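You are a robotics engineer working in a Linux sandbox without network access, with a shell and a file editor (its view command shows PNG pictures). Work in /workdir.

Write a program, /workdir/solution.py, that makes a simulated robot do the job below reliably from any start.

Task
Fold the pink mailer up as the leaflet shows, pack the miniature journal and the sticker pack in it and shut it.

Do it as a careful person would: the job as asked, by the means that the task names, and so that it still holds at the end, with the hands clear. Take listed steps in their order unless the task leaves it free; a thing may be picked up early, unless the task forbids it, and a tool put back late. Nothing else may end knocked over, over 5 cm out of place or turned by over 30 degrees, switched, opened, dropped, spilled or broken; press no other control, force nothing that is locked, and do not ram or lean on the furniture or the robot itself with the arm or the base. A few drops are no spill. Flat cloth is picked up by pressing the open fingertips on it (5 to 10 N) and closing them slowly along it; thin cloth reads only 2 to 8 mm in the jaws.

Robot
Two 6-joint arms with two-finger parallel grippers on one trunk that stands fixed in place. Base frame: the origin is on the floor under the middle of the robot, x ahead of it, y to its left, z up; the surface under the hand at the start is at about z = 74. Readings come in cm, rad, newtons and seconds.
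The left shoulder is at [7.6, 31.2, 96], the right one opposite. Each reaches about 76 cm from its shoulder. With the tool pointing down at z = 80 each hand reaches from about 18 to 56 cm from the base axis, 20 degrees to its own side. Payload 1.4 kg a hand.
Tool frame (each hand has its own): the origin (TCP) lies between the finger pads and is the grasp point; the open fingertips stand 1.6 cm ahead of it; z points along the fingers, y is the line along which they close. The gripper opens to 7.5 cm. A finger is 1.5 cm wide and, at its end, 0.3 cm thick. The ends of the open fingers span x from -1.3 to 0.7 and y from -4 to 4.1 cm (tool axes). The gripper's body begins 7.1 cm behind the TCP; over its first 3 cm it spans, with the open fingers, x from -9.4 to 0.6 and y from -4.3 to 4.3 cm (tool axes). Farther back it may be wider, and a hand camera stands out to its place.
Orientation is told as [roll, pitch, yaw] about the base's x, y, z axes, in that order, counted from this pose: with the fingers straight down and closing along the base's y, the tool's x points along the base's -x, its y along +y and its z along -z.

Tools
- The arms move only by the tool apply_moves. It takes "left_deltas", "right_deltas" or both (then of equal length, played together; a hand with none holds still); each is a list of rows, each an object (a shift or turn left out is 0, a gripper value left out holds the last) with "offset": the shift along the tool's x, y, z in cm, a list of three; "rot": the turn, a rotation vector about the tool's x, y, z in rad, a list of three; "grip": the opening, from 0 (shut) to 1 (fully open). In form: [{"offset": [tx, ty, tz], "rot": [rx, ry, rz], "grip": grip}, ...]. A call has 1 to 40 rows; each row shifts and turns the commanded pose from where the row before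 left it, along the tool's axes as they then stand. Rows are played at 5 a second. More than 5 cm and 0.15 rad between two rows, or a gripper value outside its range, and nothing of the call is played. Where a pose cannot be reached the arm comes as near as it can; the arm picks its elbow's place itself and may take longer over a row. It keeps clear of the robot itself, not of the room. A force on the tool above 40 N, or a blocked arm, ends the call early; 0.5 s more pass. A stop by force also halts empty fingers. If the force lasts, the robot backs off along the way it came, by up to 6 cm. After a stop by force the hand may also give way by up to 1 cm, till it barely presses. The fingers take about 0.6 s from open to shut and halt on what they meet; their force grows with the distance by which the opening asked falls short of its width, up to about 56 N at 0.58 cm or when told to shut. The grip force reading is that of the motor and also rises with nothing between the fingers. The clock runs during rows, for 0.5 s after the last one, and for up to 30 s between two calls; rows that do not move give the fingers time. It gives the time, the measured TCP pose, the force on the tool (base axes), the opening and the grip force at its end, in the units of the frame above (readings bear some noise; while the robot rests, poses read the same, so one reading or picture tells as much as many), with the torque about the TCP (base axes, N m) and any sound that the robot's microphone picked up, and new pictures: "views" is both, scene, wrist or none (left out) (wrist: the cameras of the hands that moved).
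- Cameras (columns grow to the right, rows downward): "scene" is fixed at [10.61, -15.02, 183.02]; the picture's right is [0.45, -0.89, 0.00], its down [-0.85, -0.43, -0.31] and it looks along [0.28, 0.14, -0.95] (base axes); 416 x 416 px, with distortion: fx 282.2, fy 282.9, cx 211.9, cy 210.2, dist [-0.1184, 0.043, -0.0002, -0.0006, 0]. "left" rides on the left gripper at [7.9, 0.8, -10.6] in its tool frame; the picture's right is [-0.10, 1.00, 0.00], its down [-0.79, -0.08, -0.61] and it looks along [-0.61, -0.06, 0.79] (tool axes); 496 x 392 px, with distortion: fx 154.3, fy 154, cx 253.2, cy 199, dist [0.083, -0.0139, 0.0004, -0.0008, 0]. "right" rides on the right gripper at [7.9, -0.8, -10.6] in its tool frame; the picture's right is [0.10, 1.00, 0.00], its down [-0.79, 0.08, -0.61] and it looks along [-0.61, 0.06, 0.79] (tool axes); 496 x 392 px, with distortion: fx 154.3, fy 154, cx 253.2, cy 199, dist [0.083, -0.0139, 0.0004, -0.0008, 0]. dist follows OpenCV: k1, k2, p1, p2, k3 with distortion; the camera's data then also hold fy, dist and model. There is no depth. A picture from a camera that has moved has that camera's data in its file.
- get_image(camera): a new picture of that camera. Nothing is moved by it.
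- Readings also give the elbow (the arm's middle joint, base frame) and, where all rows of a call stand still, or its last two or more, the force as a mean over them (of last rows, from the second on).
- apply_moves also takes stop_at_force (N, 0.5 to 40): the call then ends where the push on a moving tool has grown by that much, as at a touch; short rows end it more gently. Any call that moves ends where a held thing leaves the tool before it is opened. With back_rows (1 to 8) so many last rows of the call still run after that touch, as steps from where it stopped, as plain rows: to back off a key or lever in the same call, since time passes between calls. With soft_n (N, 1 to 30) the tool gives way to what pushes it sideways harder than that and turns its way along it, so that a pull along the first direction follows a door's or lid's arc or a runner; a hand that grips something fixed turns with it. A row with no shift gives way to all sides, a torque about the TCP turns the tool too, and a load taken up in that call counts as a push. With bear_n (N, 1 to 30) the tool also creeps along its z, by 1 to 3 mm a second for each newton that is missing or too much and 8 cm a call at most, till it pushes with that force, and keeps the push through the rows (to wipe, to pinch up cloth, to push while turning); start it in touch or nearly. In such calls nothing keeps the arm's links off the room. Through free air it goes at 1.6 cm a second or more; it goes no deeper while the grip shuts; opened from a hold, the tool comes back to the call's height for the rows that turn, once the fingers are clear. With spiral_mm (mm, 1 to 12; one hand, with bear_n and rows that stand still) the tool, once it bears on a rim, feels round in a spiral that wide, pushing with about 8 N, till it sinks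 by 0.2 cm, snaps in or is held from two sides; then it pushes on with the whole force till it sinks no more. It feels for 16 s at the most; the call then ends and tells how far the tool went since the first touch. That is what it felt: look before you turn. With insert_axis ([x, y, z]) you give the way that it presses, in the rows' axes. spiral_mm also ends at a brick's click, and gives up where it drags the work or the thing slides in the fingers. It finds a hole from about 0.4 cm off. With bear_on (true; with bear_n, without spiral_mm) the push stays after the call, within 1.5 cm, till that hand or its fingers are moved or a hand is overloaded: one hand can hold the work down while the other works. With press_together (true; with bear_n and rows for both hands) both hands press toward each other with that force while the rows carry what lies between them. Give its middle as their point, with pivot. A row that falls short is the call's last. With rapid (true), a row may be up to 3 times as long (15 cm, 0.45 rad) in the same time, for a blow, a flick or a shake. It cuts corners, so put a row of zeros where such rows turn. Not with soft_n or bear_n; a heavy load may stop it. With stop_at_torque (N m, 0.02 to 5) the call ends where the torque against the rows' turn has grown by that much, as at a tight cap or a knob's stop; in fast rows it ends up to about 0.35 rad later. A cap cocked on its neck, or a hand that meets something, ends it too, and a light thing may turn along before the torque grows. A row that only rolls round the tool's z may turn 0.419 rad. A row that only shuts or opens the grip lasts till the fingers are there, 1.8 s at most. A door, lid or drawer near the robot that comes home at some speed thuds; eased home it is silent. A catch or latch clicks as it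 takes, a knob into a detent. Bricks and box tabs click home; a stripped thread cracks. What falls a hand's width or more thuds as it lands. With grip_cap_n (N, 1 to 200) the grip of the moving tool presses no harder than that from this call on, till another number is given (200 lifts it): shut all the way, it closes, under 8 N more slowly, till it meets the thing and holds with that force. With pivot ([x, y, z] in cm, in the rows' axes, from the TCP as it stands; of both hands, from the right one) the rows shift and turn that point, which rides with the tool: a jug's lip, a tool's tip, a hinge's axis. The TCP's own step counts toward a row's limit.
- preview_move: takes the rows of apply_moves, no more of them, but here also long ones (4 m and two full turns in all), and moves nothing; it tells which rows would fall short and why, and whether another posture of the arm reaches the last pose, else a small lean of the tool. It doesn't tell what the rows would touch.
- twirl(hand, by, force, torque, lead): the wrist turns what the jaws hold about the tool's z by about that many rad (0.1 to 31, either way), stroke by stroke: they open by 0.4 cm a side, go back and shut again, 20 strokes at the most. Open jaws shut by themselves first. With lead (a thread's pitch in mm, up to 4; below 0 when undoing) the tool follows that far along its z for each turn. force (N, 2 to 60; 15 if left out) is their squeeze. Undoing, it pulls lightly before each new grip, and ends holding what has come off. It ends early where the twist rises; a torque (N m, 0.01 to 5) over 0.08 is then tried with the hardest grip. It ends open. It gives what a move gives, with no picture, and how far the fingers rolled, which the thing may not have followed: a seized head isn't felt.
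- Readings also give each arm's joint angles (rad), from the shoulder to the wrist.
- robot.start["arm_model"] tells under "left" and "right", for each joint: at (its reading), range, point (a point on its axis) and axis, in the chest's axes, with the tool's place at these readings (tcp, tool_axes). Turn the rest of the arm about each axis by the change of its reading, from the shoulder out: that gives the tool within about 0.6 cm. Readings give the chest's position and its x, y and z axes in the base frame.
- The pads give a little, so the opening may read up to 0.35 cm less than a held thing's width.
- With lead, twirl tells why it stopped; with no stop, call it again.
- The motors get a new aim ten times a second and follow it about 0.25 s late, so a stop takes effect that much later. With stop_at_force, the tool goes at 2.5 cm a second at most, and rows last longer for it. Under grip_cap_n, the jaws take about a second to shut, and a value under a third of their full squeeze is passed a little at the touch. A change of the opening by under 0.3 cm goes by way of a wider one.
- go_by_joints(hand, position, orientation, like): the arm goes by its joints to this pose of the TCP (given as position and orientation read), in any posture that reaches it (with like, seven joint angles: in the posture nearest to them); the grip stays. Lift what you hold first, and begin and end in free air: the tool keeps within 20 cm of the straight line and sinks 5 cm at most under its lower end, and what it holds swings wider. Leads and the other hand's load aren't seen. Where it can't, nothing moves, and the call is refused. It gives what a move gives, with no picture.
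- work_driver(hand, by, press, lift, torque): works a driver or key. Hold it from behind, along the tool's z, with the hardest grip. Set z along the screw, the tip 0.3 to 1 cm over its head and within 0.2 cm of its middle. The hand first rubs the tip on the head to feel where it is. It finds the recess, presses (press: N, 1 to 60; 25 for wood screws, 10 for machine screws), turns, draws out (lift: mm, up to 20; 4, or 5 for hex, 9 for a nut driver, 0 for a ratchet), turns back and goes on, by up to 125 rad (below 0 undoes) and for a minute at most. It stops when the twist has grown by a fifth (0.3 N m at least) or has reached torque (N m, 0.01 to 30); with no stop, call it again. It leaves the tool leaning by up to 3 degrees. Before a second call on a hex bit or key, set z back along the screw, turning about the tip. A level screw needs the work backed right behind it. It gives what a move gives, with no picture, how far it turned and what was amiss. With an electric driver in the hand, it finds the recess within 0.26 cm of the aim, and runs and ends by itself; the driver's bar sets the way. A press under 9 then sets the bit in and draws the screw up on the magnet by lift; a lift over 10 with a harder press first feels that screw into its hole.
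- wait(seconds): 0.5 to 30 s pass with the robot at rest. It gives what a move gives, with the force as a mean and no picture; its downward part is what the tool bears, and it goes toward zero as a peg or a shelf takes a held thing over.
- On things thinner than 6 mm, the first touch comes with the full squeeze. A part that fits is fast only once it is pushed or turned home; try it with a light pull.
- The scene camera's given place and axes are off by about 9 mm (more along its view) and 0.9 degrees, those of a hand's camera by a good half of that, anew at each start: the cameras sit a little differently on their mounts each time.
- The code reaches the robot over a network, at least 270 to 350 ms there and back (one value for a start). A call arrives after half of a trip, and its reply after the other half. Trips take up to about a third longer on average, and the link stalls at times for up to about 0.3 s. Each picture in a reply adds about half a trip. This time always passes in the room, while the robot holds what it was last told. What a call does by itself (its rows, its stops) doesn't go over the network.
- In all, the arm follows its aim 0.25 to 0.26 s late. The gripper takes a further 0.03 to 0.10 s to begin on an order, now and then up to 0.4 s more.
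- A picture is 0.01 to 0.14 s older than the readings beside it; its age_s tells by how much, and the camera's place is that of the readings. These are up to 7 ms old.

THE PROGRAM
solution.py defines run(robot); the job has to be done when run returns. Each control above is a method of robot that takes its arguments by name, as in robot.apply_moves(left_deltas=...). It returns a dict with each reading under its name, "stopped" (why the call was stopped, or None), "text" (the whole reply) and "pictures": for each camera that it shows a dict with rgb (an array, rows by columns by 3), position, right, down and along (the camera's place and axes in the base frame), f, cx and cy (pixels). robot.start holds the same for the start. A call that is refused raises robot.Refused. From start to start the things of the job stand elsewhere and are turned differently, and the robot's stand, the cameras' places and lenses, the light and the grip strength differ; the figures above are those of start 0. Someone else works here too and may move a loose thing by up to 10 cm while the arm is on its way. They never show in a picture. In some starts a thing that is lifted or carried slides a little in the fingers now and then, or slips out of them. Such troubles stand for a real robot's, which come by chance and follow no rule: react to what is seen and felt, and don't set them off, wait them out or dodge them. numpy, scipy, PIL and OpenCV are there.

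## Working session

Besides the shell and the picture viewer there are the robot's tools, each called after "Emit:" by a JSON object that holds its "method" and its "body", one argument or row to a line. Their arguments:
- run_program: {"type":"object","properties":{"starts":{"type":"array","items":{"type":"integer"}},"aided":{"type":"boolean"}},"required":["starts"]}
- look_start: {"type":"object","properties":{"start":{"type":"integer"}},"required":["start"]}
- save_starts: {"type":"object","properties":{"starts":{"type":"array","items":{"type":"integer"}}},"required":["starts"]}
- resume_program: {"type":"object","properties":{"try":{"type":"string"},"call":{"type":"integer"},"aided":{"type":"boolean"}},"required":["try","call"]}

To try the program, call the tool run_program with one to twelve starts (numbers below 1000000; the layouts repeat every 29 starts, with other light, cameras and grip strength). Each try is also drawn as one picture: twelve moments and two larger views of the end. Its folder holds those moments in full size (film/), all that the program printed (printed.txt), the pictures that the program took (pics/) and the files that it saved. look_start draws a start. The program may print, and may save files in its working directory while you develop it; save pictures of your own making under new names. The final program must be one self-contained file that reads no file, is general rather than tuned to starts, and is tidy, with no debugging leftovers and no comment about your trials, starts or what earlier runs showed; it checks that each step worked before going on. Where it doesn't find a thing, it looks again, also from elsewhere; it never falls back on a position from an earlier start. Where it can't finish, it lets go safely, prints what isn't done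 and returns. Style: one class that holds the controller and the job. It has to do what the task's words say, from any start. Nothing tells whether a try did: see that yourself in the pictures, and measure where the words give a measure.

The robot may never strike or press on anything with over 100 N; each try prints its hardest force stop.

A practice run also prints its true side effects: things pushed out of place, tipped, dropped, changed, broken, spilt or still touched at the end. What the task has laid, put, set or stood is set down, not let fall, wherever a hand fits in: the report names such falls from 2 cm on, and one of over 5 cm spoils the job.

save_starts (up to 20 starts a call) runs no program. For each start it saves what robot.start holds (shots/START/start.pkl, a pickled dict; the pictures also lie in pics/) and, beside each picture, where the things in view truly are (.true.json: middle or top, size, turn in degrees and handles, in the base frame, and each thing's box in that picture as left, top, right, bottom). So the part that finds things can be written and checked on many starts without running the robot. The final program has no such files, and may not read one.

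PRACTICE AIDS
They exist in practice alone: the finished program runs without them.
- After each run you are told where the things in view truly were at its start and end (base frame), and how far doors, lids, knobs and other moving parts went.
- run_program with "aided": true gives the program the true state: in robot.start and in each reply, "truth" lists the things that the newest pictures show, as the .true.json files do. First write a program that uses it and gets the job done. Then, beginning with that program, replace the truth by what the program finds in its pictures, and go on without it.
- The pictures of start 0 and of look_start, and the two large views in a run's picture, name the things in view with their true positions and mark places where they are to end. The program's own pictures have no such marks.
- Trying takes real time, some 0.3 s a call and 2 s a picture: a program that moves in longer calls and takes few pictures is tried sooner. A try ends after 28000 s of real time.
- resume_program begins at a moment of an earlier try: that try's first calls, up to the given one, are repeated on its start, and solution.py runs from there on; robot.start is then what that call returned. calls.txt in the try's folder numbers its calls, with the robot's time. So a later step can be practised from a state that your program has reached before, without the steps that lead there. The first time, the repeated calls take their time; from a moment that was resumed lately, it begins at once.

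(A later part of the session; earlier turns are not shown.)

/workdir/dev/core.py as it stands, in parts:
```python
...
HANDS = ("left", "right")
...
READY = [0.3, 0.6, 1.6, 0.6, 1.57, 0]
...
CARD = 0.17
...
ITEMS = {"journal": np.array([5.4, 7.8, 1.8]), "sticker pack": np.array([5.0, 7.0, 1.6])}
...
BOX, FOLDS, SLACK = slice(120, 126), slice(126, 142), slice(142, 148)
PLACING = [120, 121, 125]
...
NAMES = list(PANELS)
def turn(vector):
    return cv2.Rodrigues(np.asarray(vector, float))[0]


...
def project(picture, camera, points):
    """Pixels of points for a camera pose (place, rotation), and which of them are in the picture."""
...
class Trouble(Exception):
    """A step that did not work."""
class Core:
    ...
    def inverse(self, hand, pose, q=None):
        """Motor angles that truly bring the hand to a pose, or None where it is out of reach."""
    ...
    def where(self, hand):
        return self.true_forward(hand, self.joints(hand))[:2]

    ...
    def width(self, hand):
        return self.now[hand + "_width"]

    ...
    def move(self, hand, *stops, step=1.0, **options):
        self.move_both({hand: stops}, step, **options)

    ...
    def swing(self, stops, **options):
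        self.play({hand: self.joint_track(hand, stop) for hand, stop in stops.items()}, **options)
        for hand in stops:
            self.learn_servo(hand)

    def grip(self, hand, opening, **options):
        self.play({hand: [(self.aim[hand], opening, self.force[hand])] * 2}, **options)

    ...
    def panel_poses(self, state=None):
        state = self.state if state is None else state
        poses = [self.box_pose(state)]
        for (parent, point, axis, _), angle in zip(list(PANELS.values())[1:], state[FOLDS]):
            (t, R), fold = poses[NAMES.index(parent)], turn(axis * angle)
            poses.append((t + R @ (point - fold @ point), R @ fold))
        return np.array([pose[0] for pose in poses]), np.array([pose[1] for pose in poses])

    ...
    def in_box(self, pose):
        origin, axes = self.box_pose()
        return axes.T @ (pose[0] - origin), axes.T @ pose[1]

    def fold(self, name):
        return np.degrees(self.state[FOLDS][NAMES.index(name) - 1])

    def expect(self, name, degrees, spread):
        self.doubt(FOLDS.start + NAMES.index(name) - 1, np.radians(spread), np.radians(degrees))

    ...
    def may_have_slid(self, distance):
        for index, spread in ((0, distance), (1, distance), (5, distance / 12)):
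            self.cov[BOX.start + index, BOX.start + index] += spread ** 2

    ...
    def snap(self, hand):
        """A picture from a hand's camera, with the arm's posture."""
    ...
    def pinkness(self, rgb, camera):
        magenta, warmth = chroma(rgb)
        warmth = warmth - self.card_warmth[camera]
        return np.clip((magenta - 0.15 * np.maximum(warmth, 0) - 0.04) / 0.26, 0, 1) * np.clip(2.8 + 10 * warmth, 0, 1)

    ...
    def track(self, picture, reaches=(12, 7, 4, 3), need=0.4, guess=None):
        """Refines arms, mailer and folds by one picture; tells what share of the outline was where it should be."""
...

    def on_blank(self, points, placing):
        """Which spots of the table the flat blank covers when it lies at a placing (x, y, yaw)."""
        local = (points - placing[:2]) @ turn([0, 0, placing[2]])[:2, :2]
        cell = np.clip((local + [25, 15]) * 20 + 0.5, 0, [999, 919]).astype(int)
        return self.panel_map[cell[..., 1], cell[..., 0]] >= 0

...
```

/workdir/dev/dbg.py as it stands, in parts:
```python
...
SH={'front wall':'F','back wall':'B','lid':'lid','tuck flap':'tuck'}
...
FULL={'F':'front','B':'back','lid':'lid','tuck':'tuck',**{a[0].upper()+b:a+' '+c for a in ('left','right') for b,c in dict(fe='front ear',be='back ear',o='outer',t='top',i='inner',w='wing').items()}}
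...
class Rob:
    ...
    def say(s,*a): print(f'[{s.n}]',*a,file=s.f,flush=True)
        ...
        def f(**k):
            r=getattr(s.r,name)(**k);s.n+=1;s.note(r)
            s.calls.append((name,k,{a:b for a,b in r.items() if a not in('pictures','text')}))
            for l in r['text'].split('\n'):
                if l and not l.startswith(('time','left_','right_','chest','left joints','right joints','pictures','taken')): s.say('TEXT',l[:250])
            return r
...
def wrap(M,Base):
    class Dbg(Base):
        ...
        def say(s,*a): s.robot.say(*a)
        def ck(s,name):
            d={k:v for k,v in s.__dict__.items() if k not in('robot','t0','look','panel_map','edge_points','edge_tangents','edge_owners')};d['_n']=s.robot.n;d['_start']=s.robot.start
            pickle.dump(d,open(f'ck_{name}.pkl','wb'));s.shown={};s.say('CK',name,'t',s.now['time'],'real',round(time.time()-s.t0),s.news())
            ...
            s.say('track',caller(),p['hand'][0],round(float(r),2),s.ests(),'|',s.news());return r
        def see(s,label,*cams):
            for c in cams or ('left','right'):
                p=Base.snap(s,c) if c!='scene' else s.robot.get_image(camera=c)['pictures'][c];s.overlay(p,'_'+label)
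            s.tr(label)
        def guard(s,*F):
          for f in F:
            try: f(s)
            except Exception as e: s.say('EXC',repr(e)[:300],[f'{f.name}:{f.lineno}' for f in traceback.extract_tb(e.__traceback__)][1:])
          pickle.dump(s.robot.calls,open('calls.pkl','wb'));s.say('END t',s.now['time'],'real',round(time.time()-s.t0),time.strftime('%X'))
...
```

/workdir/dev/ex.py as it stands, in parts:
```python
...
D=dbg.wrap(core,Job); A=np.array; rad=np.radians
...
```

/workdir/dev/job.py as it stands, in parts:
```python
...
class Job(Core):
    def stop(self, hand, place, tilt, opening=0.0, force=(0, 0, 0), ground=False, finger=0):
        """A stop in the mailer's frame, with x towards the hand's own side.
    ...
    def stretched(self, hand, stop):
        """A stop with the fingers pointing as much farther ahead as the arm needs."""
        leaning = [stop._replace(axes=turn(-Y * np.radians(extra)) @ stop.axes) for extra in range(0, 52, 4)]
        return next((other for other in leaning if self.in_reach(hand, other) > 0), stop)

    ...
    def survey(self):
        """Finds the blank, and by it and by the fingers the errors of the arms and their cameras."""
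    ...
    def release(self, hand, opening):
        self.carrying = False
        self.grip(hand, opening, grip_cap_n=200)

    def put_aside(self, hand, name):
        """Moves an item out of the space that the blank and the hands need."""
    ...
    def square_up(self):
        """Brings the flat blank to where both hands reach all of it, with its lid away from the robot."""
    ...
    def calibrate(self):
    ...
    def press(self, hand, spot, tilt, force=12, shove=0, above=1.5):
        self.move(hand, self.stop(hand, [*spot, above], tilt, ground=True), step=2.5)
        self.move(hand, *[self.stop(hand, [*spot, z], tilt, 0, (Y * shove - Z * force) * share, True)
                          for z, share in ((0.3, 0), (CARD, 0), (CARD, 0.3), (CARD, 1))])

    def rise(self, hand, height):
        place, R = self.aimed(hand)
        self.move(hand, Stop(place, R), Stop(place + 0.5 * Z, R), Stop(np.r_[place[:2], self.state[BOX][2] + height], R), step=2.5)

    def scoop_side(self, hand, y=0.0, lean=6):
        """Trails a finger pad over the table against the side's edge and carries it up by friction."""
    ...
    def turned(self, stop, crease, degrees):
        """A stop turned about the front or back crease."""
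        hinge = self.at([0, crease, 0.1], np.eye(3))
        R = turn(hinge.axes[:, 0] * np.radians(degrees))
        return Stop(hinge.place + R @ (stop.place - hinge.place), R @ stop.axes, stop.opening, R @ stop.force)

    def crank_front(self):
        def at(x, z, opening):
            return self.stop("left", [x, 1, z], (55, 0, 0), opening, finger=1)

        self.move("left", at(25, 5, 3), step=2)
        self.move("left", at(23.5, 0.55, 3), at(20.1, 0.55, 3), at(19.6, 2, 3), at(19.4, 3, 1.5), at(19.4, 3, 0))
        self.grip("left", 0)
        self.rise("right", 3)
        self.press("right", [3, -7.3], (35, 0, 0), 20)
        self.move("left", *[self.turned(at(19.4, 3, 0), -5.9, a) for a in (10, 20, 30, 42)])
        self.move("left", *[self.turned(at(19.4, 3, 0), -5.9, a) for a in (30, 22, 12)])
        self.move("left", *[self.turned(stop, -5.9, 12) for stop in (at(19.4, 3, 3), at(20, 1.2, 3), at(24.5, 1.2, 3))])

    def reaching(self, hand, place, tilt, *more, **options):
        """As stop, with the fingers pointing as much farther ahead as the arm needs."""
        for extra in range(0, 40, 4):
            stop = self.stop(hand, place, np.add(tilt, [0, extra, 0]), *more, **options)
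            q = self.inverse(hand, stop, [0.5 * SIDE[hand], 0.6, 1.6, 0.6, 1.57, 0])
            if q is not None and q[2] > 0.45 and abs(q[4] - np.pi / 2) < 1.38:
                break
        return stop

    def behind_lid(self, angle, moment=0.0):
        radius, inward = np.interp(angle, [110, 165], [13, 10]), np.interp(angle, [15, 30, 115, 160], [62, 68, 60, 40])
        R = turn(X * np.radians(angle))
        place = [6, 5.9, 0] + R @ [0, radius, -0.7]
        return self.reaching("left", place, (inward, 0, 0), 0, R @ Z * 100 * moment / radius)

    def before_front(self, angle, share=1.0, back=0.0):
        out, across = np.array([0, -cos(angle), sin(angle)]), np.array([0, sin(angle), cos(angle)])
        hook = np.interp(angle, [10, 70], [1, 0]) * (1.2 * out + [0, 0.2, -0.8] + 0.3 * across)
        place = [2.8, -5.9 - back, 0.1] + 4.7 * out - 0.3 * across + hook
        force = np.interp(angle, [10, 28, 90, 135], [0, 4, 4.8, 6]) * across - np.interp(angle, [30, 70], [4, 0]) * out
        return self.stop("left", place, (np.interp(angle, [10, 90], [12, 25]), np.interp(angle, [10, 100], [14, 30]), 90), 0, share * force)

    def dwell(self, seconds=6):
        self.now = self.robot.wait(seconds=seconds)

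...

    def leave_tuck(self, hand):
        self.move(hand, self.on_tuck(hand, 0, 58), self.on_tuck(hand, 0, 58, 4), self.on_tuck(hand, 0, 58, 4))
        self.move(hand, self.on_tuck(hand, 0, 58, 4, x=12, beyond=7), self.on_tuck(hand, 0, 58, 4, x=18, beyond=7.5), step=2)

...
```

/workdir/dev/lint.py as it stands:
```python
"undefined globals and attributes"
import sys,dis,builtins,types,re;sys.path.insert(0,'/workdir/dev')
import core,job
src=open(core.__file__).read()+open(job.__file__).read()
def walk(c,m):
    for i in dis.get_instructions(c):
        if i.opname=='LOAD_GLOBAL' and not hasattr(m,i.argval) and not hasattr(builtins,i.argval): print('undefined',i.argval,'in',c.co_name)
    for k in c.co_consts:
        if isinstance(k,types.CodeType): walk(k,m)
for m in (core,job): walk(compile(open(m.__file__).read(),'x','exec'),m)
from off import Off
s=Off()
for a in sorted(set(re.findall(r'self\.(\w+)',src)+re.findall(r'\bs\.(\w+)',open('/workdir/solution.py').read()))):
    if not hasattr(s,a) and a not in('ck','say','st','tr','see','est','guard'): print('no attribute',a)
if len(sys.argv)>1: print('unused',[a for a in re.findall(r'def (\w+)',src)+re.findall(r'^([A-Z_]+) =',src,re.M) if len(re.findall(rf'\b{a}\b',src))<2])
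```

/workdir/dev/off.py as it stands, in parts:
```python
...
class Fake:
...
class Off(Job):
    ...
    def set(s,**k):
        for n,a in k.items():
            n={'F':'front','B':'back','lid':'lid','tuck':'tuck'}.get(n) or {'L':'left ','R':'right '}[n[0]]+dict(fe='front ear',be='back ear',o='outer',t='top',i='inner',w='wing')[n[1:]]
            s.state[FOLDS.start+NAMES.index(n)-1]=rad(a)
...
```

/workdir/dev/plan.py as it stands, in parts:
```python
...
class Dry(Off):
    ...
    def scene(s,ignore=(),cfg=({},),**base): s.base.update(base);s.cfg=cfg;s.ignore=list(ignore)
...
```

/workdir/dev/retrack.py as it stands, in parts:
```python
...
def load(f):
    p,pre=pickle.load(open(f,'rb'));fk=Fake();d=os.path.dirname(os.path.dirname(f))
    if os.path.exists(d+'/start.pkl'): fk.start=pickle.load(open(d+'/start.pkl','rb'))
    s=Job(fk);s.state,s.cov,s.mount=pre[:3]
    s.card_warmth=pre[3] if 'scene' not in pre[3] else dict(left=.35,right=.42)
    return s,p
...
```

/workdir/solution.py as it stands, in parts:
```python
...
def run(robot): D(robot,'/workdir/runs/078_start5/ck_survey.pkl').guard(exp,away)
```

```bash
cd /workdir && cat dev/off.py; for r in 039 040; do echo "=== $r"; cut -c1-230 runs/${r}_start1/log.txt | head -60; done
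```

```text
"""Offline previewer: perfect tracking, clearance of the hands to panels, table and each other."""
import os
os.environ['OMP_NUM_THREADS']='1';os.environ['OPENBLAS_NUM_THREADS']='1'
import sys,pickle;sys.path.insert(0,'/workdir/dev')
from job import *
from scipy.spatial import ConvexHull
np.set_printoptions(precision=2,suppress=True,linewidth=200);A=np.array;rad=np.radians
class Fake:
    Refused=RuntimeError
    def __init__(s,n=1): s.start=pickle.load(open(f'/workdir/shots/{n}/start.pkl','rb'))
def sect(z,x0,t): return [[x,y,z] for x in (x0,.68) for y in (0,t)]
F1=A(sect(1.6,-.5,.165)+sect(-1.07,-3.2,.63))-TIP;F2=A(sect(-1.07,-3.2,.63)+sect(-5.2,-9.4,2.3)+sect(-7,-9.4,2.3))-TIP
BODY=A([[x,y,z] for x in(-9.4,.6) for y in(-5,5) for z in(-6.5,-10)])-TIP
EQ=[ConvexHull(p).equations for p in (F1,F2,BODY)]
def seg(P,a,b):
    a,b=A(a,float),A(b,float);u=np.clip((P-a)@(b-a)/((b-a)@(b-a)),0,1);return np.linalg.norm(P-a-u[:,None]*(b-a),axis=1)
class Off(Job):
    def __init__(s,x=39,y=0,yaw=-90):
        s.aim=None;Job.__init__(s,Fake());s.state[:120]=0;s.state[BOX]=[x,y,74,0,0,rad(yaw)];s.log=[]
        g=np.mgrid[-25:25:.3,-15:30:.3].reshape(2,-1).T;o=s.panel_map[((g[:,1]+15)*20+.5).astype(int),((g[:,0]+25)*20+.5).astype(int)]
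        s.pts=np.r_[np.c_[g[o>=0],np.full((o>=0).sum(),.1)],s.edge_points];s.own=np.r_[o[o>=0],s.edge_owners]
    def joints(s,h): return s.aim[h] if s.aim else Job.joints(s,h)
    def width(s,h): return s.opening[h]
    def set(s,**k):
        for n,a in k.items():
            n={'F':'front','B':'back','lid':'lid','tuck':'tuck'}.get(n) or {'L':'left ','R':'right '}[n[0]]+dict(fe='front ear',be='back ear',o='outer',t='top',i='inner',w='wing')[n[1:]]
            s.state[FOLDS.start+NAMES.index(n)-1]=rad(a)
    def caps(s,h,q):
        tip,R,J,fr=s.forward(h,q);T=lambda p:tip+R@(A(p)-TIP);sg=.8 if h=='left' else -.8
        return dict(cyl=(T([-4.45,0,-12]),fr[4][0]-J[3:,4]*((fr[4][0]-fr[5][0])@J[3:,4]),3.1),cam=(T([9,sg,-12.3]),T([9.6,sg,-13]),2.2),stalk=(T([-2,0,-13]),T([9,sg,-13]),.7),
            motor=(fr[4][0],fr[4][0]-2.5*J[3:,4],3.3),link=(fr[3][0],fr[4][0],3),fore=(fr[2][0],fr[3][0],3.5))
    def dist(s,h,q,w,P):
        tip,R=s.forward(h,q)[:2];L=(P-tip)@R;M=L.copy();M[:,1]=np.abs(M[:,1])-w/2
        d={n:(V@e[:,:3].T+e[:,3]).max(1) for n,V,e in zip(('tip','fing','body'),(M,M,L),EQ)}
        d.update({n:seg(P,a,b)-r for n,(a,b,r) in s.caps(h,q).items()});return d
    def cloud(s,h,q,w):
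        tip,R=s.forward(h,q)[:2];f=np.r_[F1,F2]+[0,w/2,0];L=np.r_[f,f*[1,-1,1],BODY,(BODY+np.roll(BODY,2,0))/2,(BODY+np.roll(BODY,4,0))/2]
        P=[tip+L@R.T];r=[0*L[:,0]];n=['finger']*2*len(f)+['body']*24
        for k,(a,b,c) in s.caps(h,q).items(): P.append(np.linspace(a,b,4));r.append([c]*4);n+=[k]*4
        return np.concatenate(P),np.concatenate(r),n
    def check(s,h,stop,label='',near=1.0,quiet=False):
        q=s.solve(h,stop,s.aim[h]);
        if q is None or not(0<q[2]<3.1): q=s.solve(h,stop,[.5*SIDE[h],.6,1.6,.6,1.57,0])
        if q is None:
            if not quiet: print(label,h[0],'NO IK')
            return None
        lim=s.chain[h]['range'];m=np.minimum(q-lim[:,0],lim[:,1]-q);s.aim[h]=q
        if stop.opening is not None: s.opening[h]=stop.opening
        t,R=s.panel_poses();P=np.einsum('nij,nj->ni',R[s.own],s.pts)+t[s.own];d=s.dist(h,q,s.opening[h],P);out=[];D=A(list(d.values()))
        for i,n in enumerate(NAMES):
            e=D[:,s.own==i].min(1)
            if e.min()<near: out.append(f"{n}:{list(d)[e.argmin()]} {e.min():.1f}")
        C,r,n=s.cloud(h,q,s.opening[h]);z=C[:,2]-r-74;k=np.argmin(z+99*(A(n)=='finger'))
        if z[k]<2.5: out.append(f'TABLE:{n[k]} {z[k]:.1f}')
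        if z[A(n)=='finger'].min()<0: out.append(f"TABLE:finger {z[A(n)=='finger'].min():.1f}")
        o=OTHER[h];e={k:(v-r).min() for k,v in s.dist(o,s.aim[o],s.opening[o],C).items()};k=min(e,key=e.get)
        if e[k]<3: out.append(f'OTHER:{k} {e[k]:.1f}')
        x=(C[:,0]-r)[A(n)!='fore']
        if x.min()<15: out.append(f'x {n[x.argmin()]} {x.min():.0f}')
        if m.min()<.15: out.append(f'JOINT{m.argmin()} {m.min():.2f}')
        if not quiet: print(label,h[0],s.in_box(stop)[0].round(1),'|',', '.join(out))
        return m.min()
=== 039
[94]  TRUE ([37.6, -0.7, 74.1], -84.0, 0) Li=-1
[95] again
[102]  TRUE ([37.6, -0.7, 74.1], -84.0, 0) Lo=10 Lt=39 Li=15
[103]  TRUE ([37.6, -0.7, 74.1], -84.0, 0) Lt=14
[103] CK scooped t 238.1 real 30
[106]  l at [-19.14   0.81   3.  ] err [ 0.26 -0.19  0.  ] felt [-1.7 -0.2  0.5] w 0.2 56.6
[106]  TRUE ([37.6, -0.7, 74.1], -84.0, 0) Lo=10 Lt=21 Li=3
[110]  l at [-19.51  -2.93   6.28] err [-0.11 -0.68 -0.36] felt [ 3.6  3.1 -0.9] w 0.22 57.1
[110]  TRUE ([36.5, -0.2, 77.1], -82.0, 31) F=31 Lo=15 Lt=19 Ro=4
[111]  l at [-19.51  -0.57   4.63] err [-0.11 -0.51 -0.16] felt [ 1.7  0.5 -1.2] w 0.21 57.1
[111]  TRUE ([37.3, -0.2, 75.4], -83.0, 12) F=12 Lo=13 Lt=19 Li=2 Ro=3
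[112]  TRUE ([37.4, -0.2, 74.8], -83.0, 6) F=6 Lo=2 Lt=17 Li=1 Ro=2
[112] CK cranked t 259.2 real 52
[114] lid TRUE ([37.4, -0.2, 74.8], -83.0, 6) F=6 Lt=17 Ro=2
[115]  l at [-12.1   17.67   3.27] err [-1.64  0.7  -0.89] felt [ 4.9 -0.3  0.4] w 0.0 42.9
[115]  TRUE ([37.7, -0.5, 75.3], -85.0, 12) F=12 Lo=2 Lw=5 Ro=2
[116]  TRUE ([36.9, -1.9, 75.6], -87.0, 12) F=12 Lo=1 Lw=3 Ro=1
[118]  TRUE ([37.2, -1.9, 74.1], -87.0, 0) F=12 B=13 lid=5 Lo=1 Lw=26
[118] CK under t 274.9 real 65
[119] 35 l at [-10.31  16.36   5.74] err [-0.78  0.09 -0.66] felt [ 2.4 -0.7  2.5] w 0.0 44.3
[119]  TRUE ([37.2, -1.9, 74.1], -87.0, 0) F=12 B=8 lid=5 Lo=1 Lw=75
[120] 50 l at [-8.09 13.97  9.92] err [ 0.18 -0.61  0.67] felt [0.6 0.4 0.4] w 0.0 43.9
[120]  TRUE ([37.2, -1.8, 74.1], -87.0, 0) F=12 Lo=1 Lw=39
[121] 65 l at [-6.64 11.23 12.18] err [ 0.36 -0.8   0.69] felt [ 0.   0.3 -0.4] w 0.0 43.8
[121]  TRUE ([37.2, -1.8, 74.1], -87.0, 0) F=12 Lo=1 Lw=39
[122] 80 l at [-6.74  8.04 12.96] err [ 0.26 -0.81  0.28] felt [ 0.3  0.2 -0.6] w 0.0 44.1
[122]  TRUE ([37.2, -1.8, 74.1], -87.0, 0) F=12 Lo=1 Lt=16 Lw=39
[123] 95 l at [-6.85  4.46 12.95] err [ 0.15 -1.01 -0.07] felt [ 0.4  0.4 -0.5] w 0.0 43.9
[123]  TRUE ([37.2, -1.8, 74.1], -87.0, 0) F=12 Lo=1 Lt=16 Li=1
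[124] 106 l at [-7.11  1.9  12.51] err [-0.11 -1.09 -0.17] felt [ 1.4  0.4 -1. ] w 0.0 43.8
[124]  TRUE ([37.2, -1.8, 74.1], -87.0, 0) F=12 Lo=1 Lt=16 Li=1
[126]  TRUE ([36.8, -2.2, 74.2], -87.0, 0) F=12 Lw=39
[128] CK half t 298.9 real 80
[129] 65 l at [-6.97 11.79 11.75] err [ 0.03 -0.24  0.26] felt [ 0.2 -0.1 -0.7] w 0.0 43.8
[129]  TRUE ([36.8, -2.2, 74.1], -87.0, 0) F=12 Lt=16 Lw=39
[130] 80 l at [-6.95  8.4  12.9 ] err [ 0.05 -0.45  0.22] felt [ 0.5  0.  -0.8] w 0.0 44.1
[130]  TRUE ([36.8, -2.2, 74.1], -87.0, 0) F=12 Lt=16 Lw=39
[131] 95 l at [-6.92  4.6  13.01] err [ 0.08 -0.86 -0.  ] felt [ 0.3  0.1 -0.6] w 0.0 43.8
[131]  TRUE ([36.8, -2.2, 74.1], -87.0, 0) F=12 Lt=16 Li=1 Lw=39
[132] 110 l at [-7.1   0.99 12.14] err [-0.1  -1.12 -0.31] felt [ 1.   0.3 -0.8] w 0.0 43.4
[132]  TRUE ([36.8, -2.2, 74.1], -87.0, 0) F=12 Lt=16 Li=1
[133] 125 l at [-7.2  -1.15  9.19] err [-0.2  -1.2  -0.39] felt [ 0.8  0.2 -1. ] w 0.0 43.5
[133]  TRUE ([36.8, -2.2, 74.1], -87.0, 0) F=12 Lt=16 Li=1
[134] 140 l at [-7.47 -2.16  5.85] err [-0.47 -1.31 -0.72] felt [ 0.7  0.  -1. ] w 0.0 43.9
[134]  TRUE ([36.8, -2.2, 74.1], -87.0, 0) F=12 Lt=16 Li=1
[135] 152 l at [-7.8  -2.24  3.28] err [-0.8  -1.44 -1.07] felt [ 1.   0.1 -1.2] w 0.0 43.9
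[135]  TRUE ([36.8, -2.2, 74.1], -87.0, 0) F=12 Lt=16 Li=1
[136] 160 l at [-7.87 -1.75  1.83] err [-0.87 -1.32 -1.22] felt [ 0.5  0.1 -1. ] w 0.0 43.6
[136]  TRUE ([36.8, -2.1, 74.1], -87.0, 0) F=12 Lt=16 Li=1
[138] bover TRUE ([36.8, -2.1, 74.1], -87.0, 0) F=12 Lt=16 Li=1
[142] back TRUE ([36.8, -2.1, 74.2], -87.0, 0) F=12 Lt=16 Li=1 Lw=39
[142] CK back t 323.3 real 105
[142] END t 323.3 real 105
=== 040
[106]  l at [-19.17   0.75   2.97] err [ 0.23 -0.25 -0.03] felt [-1.3  0.1  0.2] w 0.2 56.9
[106]  TRUE ([37.6, -0.7, 74.1], -84.0, 0) Lo=9 Lt=21 Li=3
[110]  l at [-19.53  -3.6    6.35] err [-0.13 -0.89 -0.53] felt [ 3.9  3.6 -0.2] w 0.23 57.2
[110]  TRUE ([36.3, -0.1, 77.2], -81.0, 32) F=32 Lo=15 Lt=18 Ro=4
[111]  l at [-19.54  -0.02   4.22] err [-0.14 -0.27 -0.15] felt [ 1.7  0.  -1.4] w 0.21 57.2
[111]  TRUE ([37.5, -0.1, 74.9], -83.0, 8) F=8 Lo=13 Lt=19 Li=2 Ro=2
[112]  TRUE ([37.5, -0.1, 74.8], -83.0, 7) F=7 Lo=2 Lt=17 Li=1 Ro=2
[112] CK cranked t 259.8 real 25
[115] lid TRUE ([37.6, -0.1, 74.8], -83.0, 7) F=7 Ro=2
[117]  l at [-10.61  18.15   4.08] err [ 0.59 -0.65  0.08] felt [-1.4  0.8  0.1] w 0.21 57.5
[117]  TRUE ([37.6, -0.1, 74.9], -83.0, 8) F=8 Lw=34 Ro=2
[118]  TRUE ([37.8, 0.5, 74.9], -83.0, 5) F=9 B=1 lid=2 Lw=32 Rfe=1 Ro=2
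[120]  TRUE ([37.9, 0.7, 74.3], -83.0, 1) F=9 B=9 lid=-1 Lw=34 Rfe=1 Ro=1
[120] CK under t 273.6 real 40
[121] 20 l at [-10.86  17.37   5.01] err [ 0.34 -0.57 -1.18] felt [-1.9 -0.5  2.5] w 0.21 57.4
[121]  TRUE ([37.8, 0.8, 74.4], -82.0, 3) F=9 B=13 lid=-1 Lw=34 Rfe=1 Ro=1
[122] 35 l at [-11.09  15.93   8.04] err [ 0.11 -0.03 -1.06] felt [-2.1 -1.9  3.3] w 0.21 56.9
[122]  TRUE ([37.7, 0.9, 74.7], -82.0, 5) F=9 B=23 Lo=2 Lw=35 Rfe=1 Ro=2
[123] 50 l at [-11.46  13.61  10.49] err [-0.26  0.32 -0.9 ] felt [-1.3 -2.6  2.8] w 0.21 56.6
[123]  TRUE ([37.4, 1.0, 75.0], -81.0, 8) F=10 B=33 Lo=2 Lw=35 Rfe=1 Ro=2
[124] 65 l at [-11.93  10.75  12.14] err [-0.73  0.63 -0.78] felt [ 0.4 -2.7  2.3] w 0.21 57.3
[124]  TRUE ([37.0, 1.1, 75.0], -79.0, 8) F=10 B=46 lid=-2 Lo=2 Lw=34 Rfe=1 Ro=2
[125] 80 l at [-12.37   7.55  12.69] err [-1.16  0.9  -0.89] felt [ 2.9 -2.1  1.3] w 0.2 57.1
[125]  TRUE ([36.6, 1.3, 74.7], -76.0, 6) F=10 B=60 lid=-2 Lo=2 Lw=33 Rfe=1 Ro=2
[126] 95 l at [-12.5    4.16  12.37] err [-1.3   1.02 -0.94] felt [ 2.9 -2.8  1.9] w 0.2 56.8
[126]  TRUE ([36.0, 1.5, 74.3], -73.0, 1) F=10 B=77 lid=-2 Lo=2 Lw=30 Rfe=1 Ro=2
[127] b95 TRUE ([36.0, 1.5, 74.3], -73.0, 1) F=10 B=78 lid=-2 Lo=2 Lw=30 Rfe=1 Ro=2
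[129]  TRUE ([37.4, 0.9, 74.1], -80.0, 0) F=10 B=33 Li=1 Lw=18 Rfe=1
[131] bhalf TRUE ([37.4, 0.9, 74.1], -80.0, 0) F=10 B=33 Li=1 Lw=18 Rfe=1
[131] CK half t 291.3 real 65
[131] END t 291.3 real 65
```

```bash
cd /workdir && cp dev/job.py dev/old/job_c5.py && cp dev/core.py dev/old/core_c5.py && python3 - <<'E'
import re
p='/workdir/dev/job.py';t=open(p).read()
a=t.index('    def crank_front(self):');b=t.index('    def reaching(')
t=t[:a]+'''    def at_side(self, x, z, opening, force=0):
        return self.stop("left", [x, 2.5, z], (55, 0, 0), opening, force * Z, finger=1)

    def pinch_side(self):
        """Lifts the blank's left end off the table and takes it between the fingers."""
        self.swing({"left": self.stop("left", [25, 0, 7], (15, 0, 0), 6), "right": self.stop("right", [3, 0, 9], (35, 0, 0))})
        self.press("right", [2, 0], (35, 0, 0), 20)
        for y, lean in ((0, 6), (0.5, 5), (-0.5, 8), (0, 3), (0.5, 10)) * 2:
            if self.scoop_side("left", y, lean):
                self.move("left", self.at_side(25, 5, 3), step=2)
                self.move("left", *[self.at_side(*at) for at in ((23.8, 0.55, 3), (20.1, 0.55, 3), (19.6, 2, 3), (19.4, 3, 1.5), (19.4, 3, 0))])
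                self.grip("left", 0)
                if self.width("left") > 0.08:
                    return
        raise Trouble("the blank's edge could not be lifted off the table")

    def crank_front(self):
        """Starts the front crease: one hand holds the front wall down while the other swings the rest of the blank up."""
        self.rise("right", 3)
        self.press("right", [3, -7.5], (25, 15, 75), 20)
        self.move("left", *[self.turned(self.at_side(19.4, 3, 0, min(a / 8, 3)), -5.9, a) for a in (10, 20, 30, 40, 50, 58)])
        self.dwell()
        self.move("left", *[self.turned(self.at_side(19.4, 3, 0), -5.9, a) for a in (50, 40, 32, 25)])
        self.move("left", *[self.turned(self.at_side(*at), -5.9, 25) for at in ((19.4, 3, 3), (20, 1.2, 3), (25.5, 1.2, 3))])

    def start_back(self):
        """Starts the back crease: one hand slips under the raised lid, and the other presses the floor down."""
        self.move("left", self.reaching("left", [25, 12, 3], (58, 0, 0)), self.reaching("left", [17, 18, 1.5], (58, 0, 0)), step=2.5)
        self.move("left", self.reaching("left", [8, 18.5, 1.5], (58, 0, 0)), self.behind_lid(20), step=1.5)
        self.rise("right", 6)
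        self.press("right", [0, -2], (40, 15, 0), 28, above=4)
        for a in (35, 50, 65, 80, 92):
            self.move("left", self.behind_lid(a, 0.2), step=1.5)
        self.leave_lid(80, 40)

    def leave_lid(self, start, rest):
        last = self.behind_lid(rest)
        self.move("left", *[self.behind_lid(a) for a in range(start, rest, -15)], last, last._replace(place=last.place - 12 * last.axes[:, 2] * [1, 1, 0]), step=2)
        self.rise("right", 9)

    def fold_front(self):
        start = max(self.fold("front") - 4, 10)
        outside = self.before_front(start, 0, 1)
        self.swing({"left": self.stop("left", [14, -6, 12], (20, 10, 60)), "right": self.stop("right", [5, 0.5, 10], (31, 3, 0))})
        self.press("right", [1.5, 1.2], (31, 3, 0), 28, above=3)
        self.move("left", outside._replace(place=outside.place + 5 * Z), step=2.5)
        self.move("left", outside, self.before_front(start, 0, 0.2), self.before_front(start, 0))
        self.move("right", self.stop("right", [1.5, 1.2, CARD], (31, 3, 0), 0, [0, -4, -28], True))
        for part in np.array_split(np.linspace(start, 138, 16), 4):
            self.move("left", *[self.before_front(a, min((a - start) / 20, 1)) for a in part], step=0.5)
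        self.dwell(8)
        self.move("left", *[self.before_front(a, 0) for a in (130, 115, 100, 80, 70)], self.before_front(70, 0, 1))
        self.rise("left", 12)
        self.rise("right", 9)

    def fold_back(self):
        start = min(self.fold("back") - 12, 60)
        under = self.behind_lid(start)
        self.swing({"left": self.stop("left", [19, 0, 12], (45, 0, 0)), "right": self.stop("right", [16, -2, 9], (50, 0, 0))})
        self.press("right", [13.5, -3], (50, 0, 0), 28, above=5)
        self.move("left", under._replace(place=under.place - 14 * under.axes[:, 2] * [1, 1, 0]), under, step=2)
        for part in np.array_split(np.linspace(start, 147, 12), 4):
            self.move("left", *[self.behind_lid(a, np.interp(a, [start + 12, start + 55, 140], [0, 0.2, 0.28])) for a in part], step=1.5)
        self.dwell(10)
        self.leave_lid(135, 66)

'''+t[b:]
t=t.replace('''        self.carrying = False
        self.grip(hand, opening, grip_cap_n=200)''','''        self.carrying = False
        self.heading[hand] *= 0
        self.grip(hand, opening, grip_cap_n=200)''')
open(p,'w').write(t)
E
cat > /tmp/d1.py <<'E'
import sys;sys.path.insert(0,'/workdir/dev')
from plan import *
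for x,y in ((39,2),(43.5,2),(39,11)):
    print('==',x,y);s=Dry(x,y);s.below=1.0;s.now['left_finger_force']=1
    s.swing({h:s.stop(h,[18,0,14],(20,5,0)) for h in HANDS})
    s.scene(ignore=[n for n in NAMES if n!='tuck']);s.pinch_side();s.crank_front()
    s.start_back()
    s.scene(ignore=['front','floor'],F=24,B=48);s.set(F=24,B=48);s.swing({h:s.stop(h,[16,0,11],(10,0,80)) for h in HANDS});s.fold_front()
    s.scene(ignore=['lid','left wing','right outer'],F=83,B=48);s.swing({h:s.stop(h,[16,0,11],(10,0,80)) for h in HANDS});s.fold_back()
E
python3 dev/lint.py; python3 /tmp/d1.py 2>&1 | cut -c1-220
```

```text
== 39 2
<module>:7/start_back:332 l joint3 0.6 @[-25.  12.   3.]
Traceback (most recent call last):
  File "/tmp/d1.py", line 7, in <module>
    s.start_back()
    ~~~~~~~~~~~~^^
  File "/workdir/dev/job.py", line 338, in start_back
    self.leave_lid(80, 40)
    ~~~~~~~~~~~~~~^^^^^^^^
  File "/workdir/dev/job.py", line 342, in leave_lid
    self.move("left", *[self.behind_lid(a) for a in range(start, rest, -15)], last, last._replace(place=last.place - 12 * last.axes[:, 2] * [1, 1, 0]), step=2)
    ~~~~~~~~~^^^^^^^^^^^^^^^^^^^^^^^^^^^^^^^^^^^^^^^^^^^^^^^^^^^^^^^^^^^^^^^^^^^^^^^^^^^^^^^^^^^^^^^^^^^^^^^^^^^^^^^^^^^^^^^^^^^^^^^^^^^^^^^^^^^^^^^^^^^^^^^^^^
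  File "/workdir/dev/core.py", line 340, in move
    self.move_both({hand: stops}, step, **options)
    ~~~~~~~~~~~~~~^^^^^^^^^^^^^^^^^^^^^^^^^^^^^^^^
  File "/workdir/dev/core.py", line 343, in move_both
    self.play(self.line_tracks(stops, step), **options)
              ~~~~~~~~~~~~~~~~^^^^^^^^^^^^^
  File "/workdir/dev/core.py", line 323, in line_tracks
    raise Trouble(f"the {hand} hand cannot reach {np.round(stop.place, 1)}")
core.Trouble: the left hand cannot reach [55.3 19.1 81.8]
```

```bash
cd /workdir && python3 - <<'E'
import re
p='/workdir/dev/job.py';t=open(p).read()
a=t.index('    def reaching(');b=t.index('    def before_front(')
t=t[:a]+'''    def reaching(self, hand, *stop, **options):
        return self.stretched(hand, self.stop(hand, *stop, **options))

    def behind_lid(self, angle, moment=0.0, x=6):
        radius, inward = np.interp(angle, [110, 165], [13, 10]), np.interp(angle, [15, 30, 115, 160], [62, 68, 60, 40])
        R = turn(X * np.radians(angle))
        return self.reaching("left", [x, 5.9, 0] + R @ [0, radius, -0.7], (inward, 0, 0), 0, R @ Z * 100 * moment / radius)

'''+t[b:]
t=t.replace('''        last = self.behind_lid(rest)
        self.move("left", *[self.behind_lid(a) for a in range(start, rest, -15)], last, last._replace(place=last.place - 12 * last.axes[:, 2] * [1, 1, 0]), step=2)
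''','''        self.move("left", *[self.behind_lid(a) for a in np.linspace(start, rest, 5)], self.behind_lid(rest, x=18), step=2)
''')
t=t.replace('''        under = self.behind_lid(start)
''','').replace('''under._replace(place=under.place - 14 * under.axes[:, 2] * [1, 1, 0]), under, step=2)''','''self.behind_lid(start, x=19), self.behind_lid(start), step=2)''')
open(p,'w').write(t)
E
python3 dev/lint.py; python3 /tmp/d1.py 2>&1 | tail -40| cut -c1-220; cat > /tmp/d2.py <<'E'
import sys;sys.path.insert(0,'/workdir/dev')
from plan import *
for x in (39,43.5):
  s=Dry(x,2)
  for a in (20,35,50,80,120):
    for xx in (6,19):
        st=s.behind_lid(a,x=xx);print(x,a,xx,s.in_box(st)[1][:,2],s.inverse('left',st,READY))
print(s.chain['left']['range'].T)
E
python3 /tmp/d2.py
```

```text
== 39 2
<module>:7/start_back:332 l joint3 0.6 @[-25.  12.   3.]
<module>:8 l left wing:tip 0.7 @[-14.9  12.8   8. ]
<module>:8/fold_front:348/press:274 r lid:fing 0.3 @[1.5 1.2 0.5] | right wing:body 0.2 @[1.5 1.2 0.4]
<module>:8/fold_front:350 l other 0.3 @[ -2.8 -11.1   1.3]
<module>:8/fold_front:351 r other -0.3 @[1.5 1.2 0.4]
<module>:8/fold_front:353 l other 0.3 @[ -2.8 -11.1   1.3]
<module>:8/fold_front:357/rise:279 r right wing:body 0.2 @[1.5 1.2 0.4] | other 0.7 @[1.5 1.2 9. ]
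<module>:9 l other 0.6 @[-6.6 -4.9 11.4]
<module>:9/fold_back:365 l tuck:fing 0.7 @[-6.  13.7 10.4]
<module>:9/fold_back:365 l tuck:fing 0.6 @[-6.  12.7 11. ]
<module>:9/fold_back:367/leave_lid:341 l joint3 0.5 @[-18.   11.8  11.6]
== 43.5 2
<module>:8 l left wing:tip 0.8 @[-14.1  11.6   7.6]
<module>:8/fold_front:348/press:274 r lid:fing 0.3 @[1.5 1.2 0.5] | right wing:body 0.2 @[1.5 1.2 0.4]
<module>:8/fold_front:350 l other 0.3 @[ -2.8 -11.1   1.3]
<module>:8/fold_front:351 r other -0.3 @[1.5 1.2 0.4]
<module>:8/fold_front:353 l other 0.3 @[ -2.8 -11.1   1.3]
<module>:8/fold_front:357/rise:279 r right wing:body 0.2 @[1.5 1.2 0.4] | other 0.7 @[1.5 1.2 9. ]
<module>:9 l other 0.6 @[-6.5 -4.9 11.4]
<module>:9/fold_back:365 l tuck:fing 0.3 @[-6.  13.7 10.4]
<module>:9/fold_back:365 l tuck:fing 0.8 @[-6.  12.7 11. ]
== 39 11
<module>:6/pinch_side:314 l joint3 0.1 @[-24.1   2.5   6.2]
<module>:6/pinch_side:315 l joint3 0.4 @[-23.9   2.5   5.3]
<module>:7/start_back:332 l joint3 0.5 @[-25.  12.   3.]
<module>:7/start_back:338/leave_lid:341 l joint3 1.0 @[-18.   16.3   7.8]
<module>:8/fold_front:348/press:274 r lid:fing 0.3 @[1.5 1.2 0.5] | right wing:body 0.2 @[1.5 1.2 0.4]
<module>:8/fold_front:350 l other 0.3 @[ -2.8 -11.1   1.3]
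<module>:8/fold_front:351 r other -0.3 @[1.5 1.2 0.4]
<module>:8/fold_front:353 l other 0.3 @[ -2.8 -11.1   1.3]
<module>:8/fold_front:357/rise:279 r right wing:body 0.2 @[1.5 1.2 0.4] | other 0.7 @[1.5 1.2 9. ]
<module>:9 l other 0.7 @[-6.4 -5.  12. ]
<module>:9/fold_back:365 l tuck:fing 0.7 @[-6.  13.7 10.4]
<module>:9/fold_back:365 l tuck:fing 0.6 @[-6.  12.7 11. ]
<module>:9/fold_back:367/leave_lid:341 l joint3 0.6 @[-18.   11.8  11.6]
39 20 6 [ 0.9   0.06 -0.43] [0.1  1.43 0.64 0.73 0.48 0.22]
39 20 19 [ 0.9   0.15 -0.41] [-0.14  1.45  0.57  1.07  0.43 -0.32]
39 35 6 [ 0.92 -0.   -0.38] [0.09 1.44 0.54 0.93 0.4  0.24]
39 35 19 [ 0.92  0.13 -0.36] [-0.15  1.36  0.65  1.15  0.37 -0.4 ]
39 50 6 [ 0.91 -0.   -0.4 ] [0.1  1.21 0.89 0.82 0.43 0.25]
39 50 19 [ 0.91  0.08 -0.4 ] [-0.15  1.29  0.7   1.29  0.41 -0.37]
39 80 6 [ 0.89 -0.   -0.45] [0.12 0.87 1.39 0.64 0.48 0.27]
39 80 19 [ 0.89 -0.   -0.45] [-0.16  1.05  1.05  1.34  0.49 -0.34]
39 120 6 [ 0.85  0.   -0.53] [0.17 0.59 1.9  0.38 0.59 0.32]
39 120 19 [ 0.85  0.   -0.53] [-0.17  0.71  1.69  1.    0.58 -0.31]
43.5 20 6 [ 0.9   0.18 -0.4 ] [0.1  1.47 0.56 0.52 0.5  0.19]
43.5 20 19 [ 0.9   0.26 -0.35] [-0.13  1.43  0.62  0.73  0.39 -0.29]
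43.5 35 6 [ 0.92  0.13 -0.36] [0.09 1.4  0.62 0.59 0.43 0.21]
43.5 35 19 [ 0.92  0.22 -0.31] [-0.14  1.36  0.66  0.84  0.33 -0.37]
43.5 50 6 [ 0.91  0.08 -0.4 ] [0.1  1.32 0.66 0.76 0.45 0.22]
43.5 50 19 [ 0.91  0.19 -0.36] [-0.14  1.28  0.7   1.01  0.37 -0.36]
43.5 80 6 [ 0.89 -0.   -0.45] [0.11 1.07 1.   0.85 0.48 0.25]
43.5 80 19 [ 0.89  0.06 -0.45] [-0.15  1.17  0.78  1.34  0.47 -0.32]
43.5 120 6 [ 0.85  0.   -0.53] [0.15 0.74 1.64 0.53 0.58 0.28]
43.5 120 19 [ 0.85  0.   -0.53] [-0.15  0.85  1.42  1.1   0.58 -0.28]
[[-2.58 -1.54  0.03 -1.54  0.03 -2.06]
 [ 3.02  2.06  3.05  1.54  3.11  2.06]]
```

```bash
cd /workdir && python3 - <<'E'
p='/workdir/dev/core.py';t=open(p).read()
t=t.replace('''    def on_blank(self, points, placing):''','''    def search(self, picture):
        """A coarse guess of the state: each doubtful term in turn is set where the card best covers what is pink."""
        pink, camera = self.pinkness(cv2.GaussianBlur(picture["rgb"], (0, 0), 1), picture["hand"]), self.camera(picture)
        lit = picture["rgb"][..., 0] > 0.3 * np.average(picture["rgb"][..., 0], weights=pink + 1e-6)
        evidence, guess, spreads = (2 * pink - 1) * np.where(lit, 1, 0.15), self.state.copy(), np.sqrt(np.abs(self.cov.diagonal()))

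        def score(index, value):
            guess[index], mask = value, np.zeros(pink.shape, np.uint8)
            for panel, (t, R) in enumerate(zip(*self.panel_poses(guess))):
                outline = project(picture, camera, self.edge_points[self.edge_owners == panel] @ R.T + t)[0]
                cv2.fillPoly(mask, [np.round(outline).astype(np.int32)], 1)
            return evidence[mask > 0].sum() - 15 * ((value - self.state[index]) / spreads[index]) ** 2

        for scale in (2.5, 1.5, 0.6):
            for index in [*range(FOLDS.start, FOLDS.stop), *PLACING]:
                if spreads[index] > (0.06 if index > PLACING[1] else 0.7):
                    guess[index] = max(guess[index] + scale * spreads[index] * np.linspace(-1, 1, 13), key=lambda value: score(index, value))
        return guess

    def on_blank(self, points, placing):''')
open(p,'w').write(t)
p='/workdir/dev/job.py';t=open(p).read()
t=t.replace('''    def leave_tuck(self, hand):''','''    def inspect(self, slid, *hands):
        self.swing({hand: self.reaching(hand, [19, 0, 12], (10, 0, 75)) for hand in hands})
        self.may_have_slid(slid)
        for hand in hands:
            picture = self.snap(hand)
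            self.track(picture, guess=self.search(picture))

    def leave_tuck(self, hand):''')
t=t.replace('''        self.leave_lid(80, 40)
''','''        self.leave_lid(80, 40)
        for name, degrees, spread in (("front", 20, 15), ("back", 40, 20), ("lid", 0, 3), ("left wing", 10, 12),
                                      ("left outer", 3, 5), ("left top", 15, 2), ("left inner", 3, 10)):
            self.expect(name, degrees, spread)
''').replace('''        self.rise("left", 12)
        self.rise("right", 9)
''','''        self.rise("left", 12)
        self.rise("right", 9)
        self.expect("front", 70, 25)
''').replace('''        self.leave_lid(135, 66)
''','''        self.leave_lid(135, 66)
        self.expect("back", 75, 18)
        self.expect("left wing", 15, 12)
''')
open(p,'w').write(t)
p='/workdir/dev/dbg.py';t=open(p).read()
t=t.replace('''        def see(s,label''','''        def inspect(s,*a,**k):
            r=Base.inspect(s,*a,**k);bad={}
            for a_,b in SH.items():
                t=s.robot.fresh.get('pink mailer '+a_)
                if t and b in('F','B','lid','tuck') and abs(t['now']-s.fold(FULL[b]))>10: bad[FULL[b]]=t['now']
            if bad:
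                s.say('BADLOOK',bad)
                if getattr(s,'helped',0):
                    for n,v in bad.items(): s.expect(n,v,3)
                    r=Base.inspect(s,*a,**k)
            return r
        def see(s,label''')
open(p,'w').write(t)
p='/workdir/dev/ex.py';t=open(p).read()
t+='''
def begin(s):
    s.survey();s.ck('survey')
    for h,n in zip(HANDS,ITEMS): s.put_aside(h,n)
    s.ck('aside');s.square_up();s.ck('square');s.calibrate();s.ck('cal')
'''
open(p,'w').write(t)
E
cat > dev/F <<'E'
#!/usr/bin/env bash
# F (experiment body on stdin): full run
(echo "import sys; sys.path.insert(0,'/workdir/dev')
from ex import *"; cat; echo "def run(robot): D(robot).guard(exp,away)") > /workdir/solution.py
E
chmod +x dev/F; dev/F <<'E'
def exp(s):
    s.helped=1;begin(s)
    s.pinch_side();s.ck('pinched');s.crank_front();s.ck('cranked');s.start_back();s.inspect(2,*HANDS);s.ck('half')
    assert s.fold('back')>20
    s.fold_front();s.inspect(2,*HANDS);s.ck('front');s.fold_back();s.inspect(2,*HANDS);s.ck('back')
E
python3 dev/lint.py; cat > /tmp/d3.py <<'E'
import sys,time,glob;sys.path.insert(0,'/workdir/dev')
from off import *
d=pickle.load(open('/workdir/runs/079_start5/ck_cal.pkl','rb'));f=Fake();f.start=d['_start'];s=Job(f);s.__dict__.update(d)
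p,pre=pickle.load(open(sorted(glob.glob('/workdir/runs/079_start5/ov/*.pkl'))[-5],'rb'))
print(s.state[PLACING]);s.state[PLACING]+=[2,-2,.2];s.may_have_slid(2);s.expect('front',30,15);s.expect('back',40,20)
t=time.time();g=s.search(p);print(time.time()-t,g[PLACING],np.degrees(g[FOLDS]));print(s.track(p,guess=g),s.state[PLACING],np.degrees(s.state[FOLDS]))
E
python3 /tmp/d3.py
```

```text
no attribute helped
[43.4   2.29 -1.62]
0.6346311569213867 [42.36  2.27 -1.57] [13.5   0.33  0.    0.    0.    0.    0.    0.    0.    0.    0.    0.    0.    0.    0.    0.  ]
0.9841897233201581 [43.39  2.28 -1.62] [ 0.48 -0.04  0.    0.    0.    0.    0.    0.    0.    0.    0.    0.    0.    0.    0.    0.  ]
```

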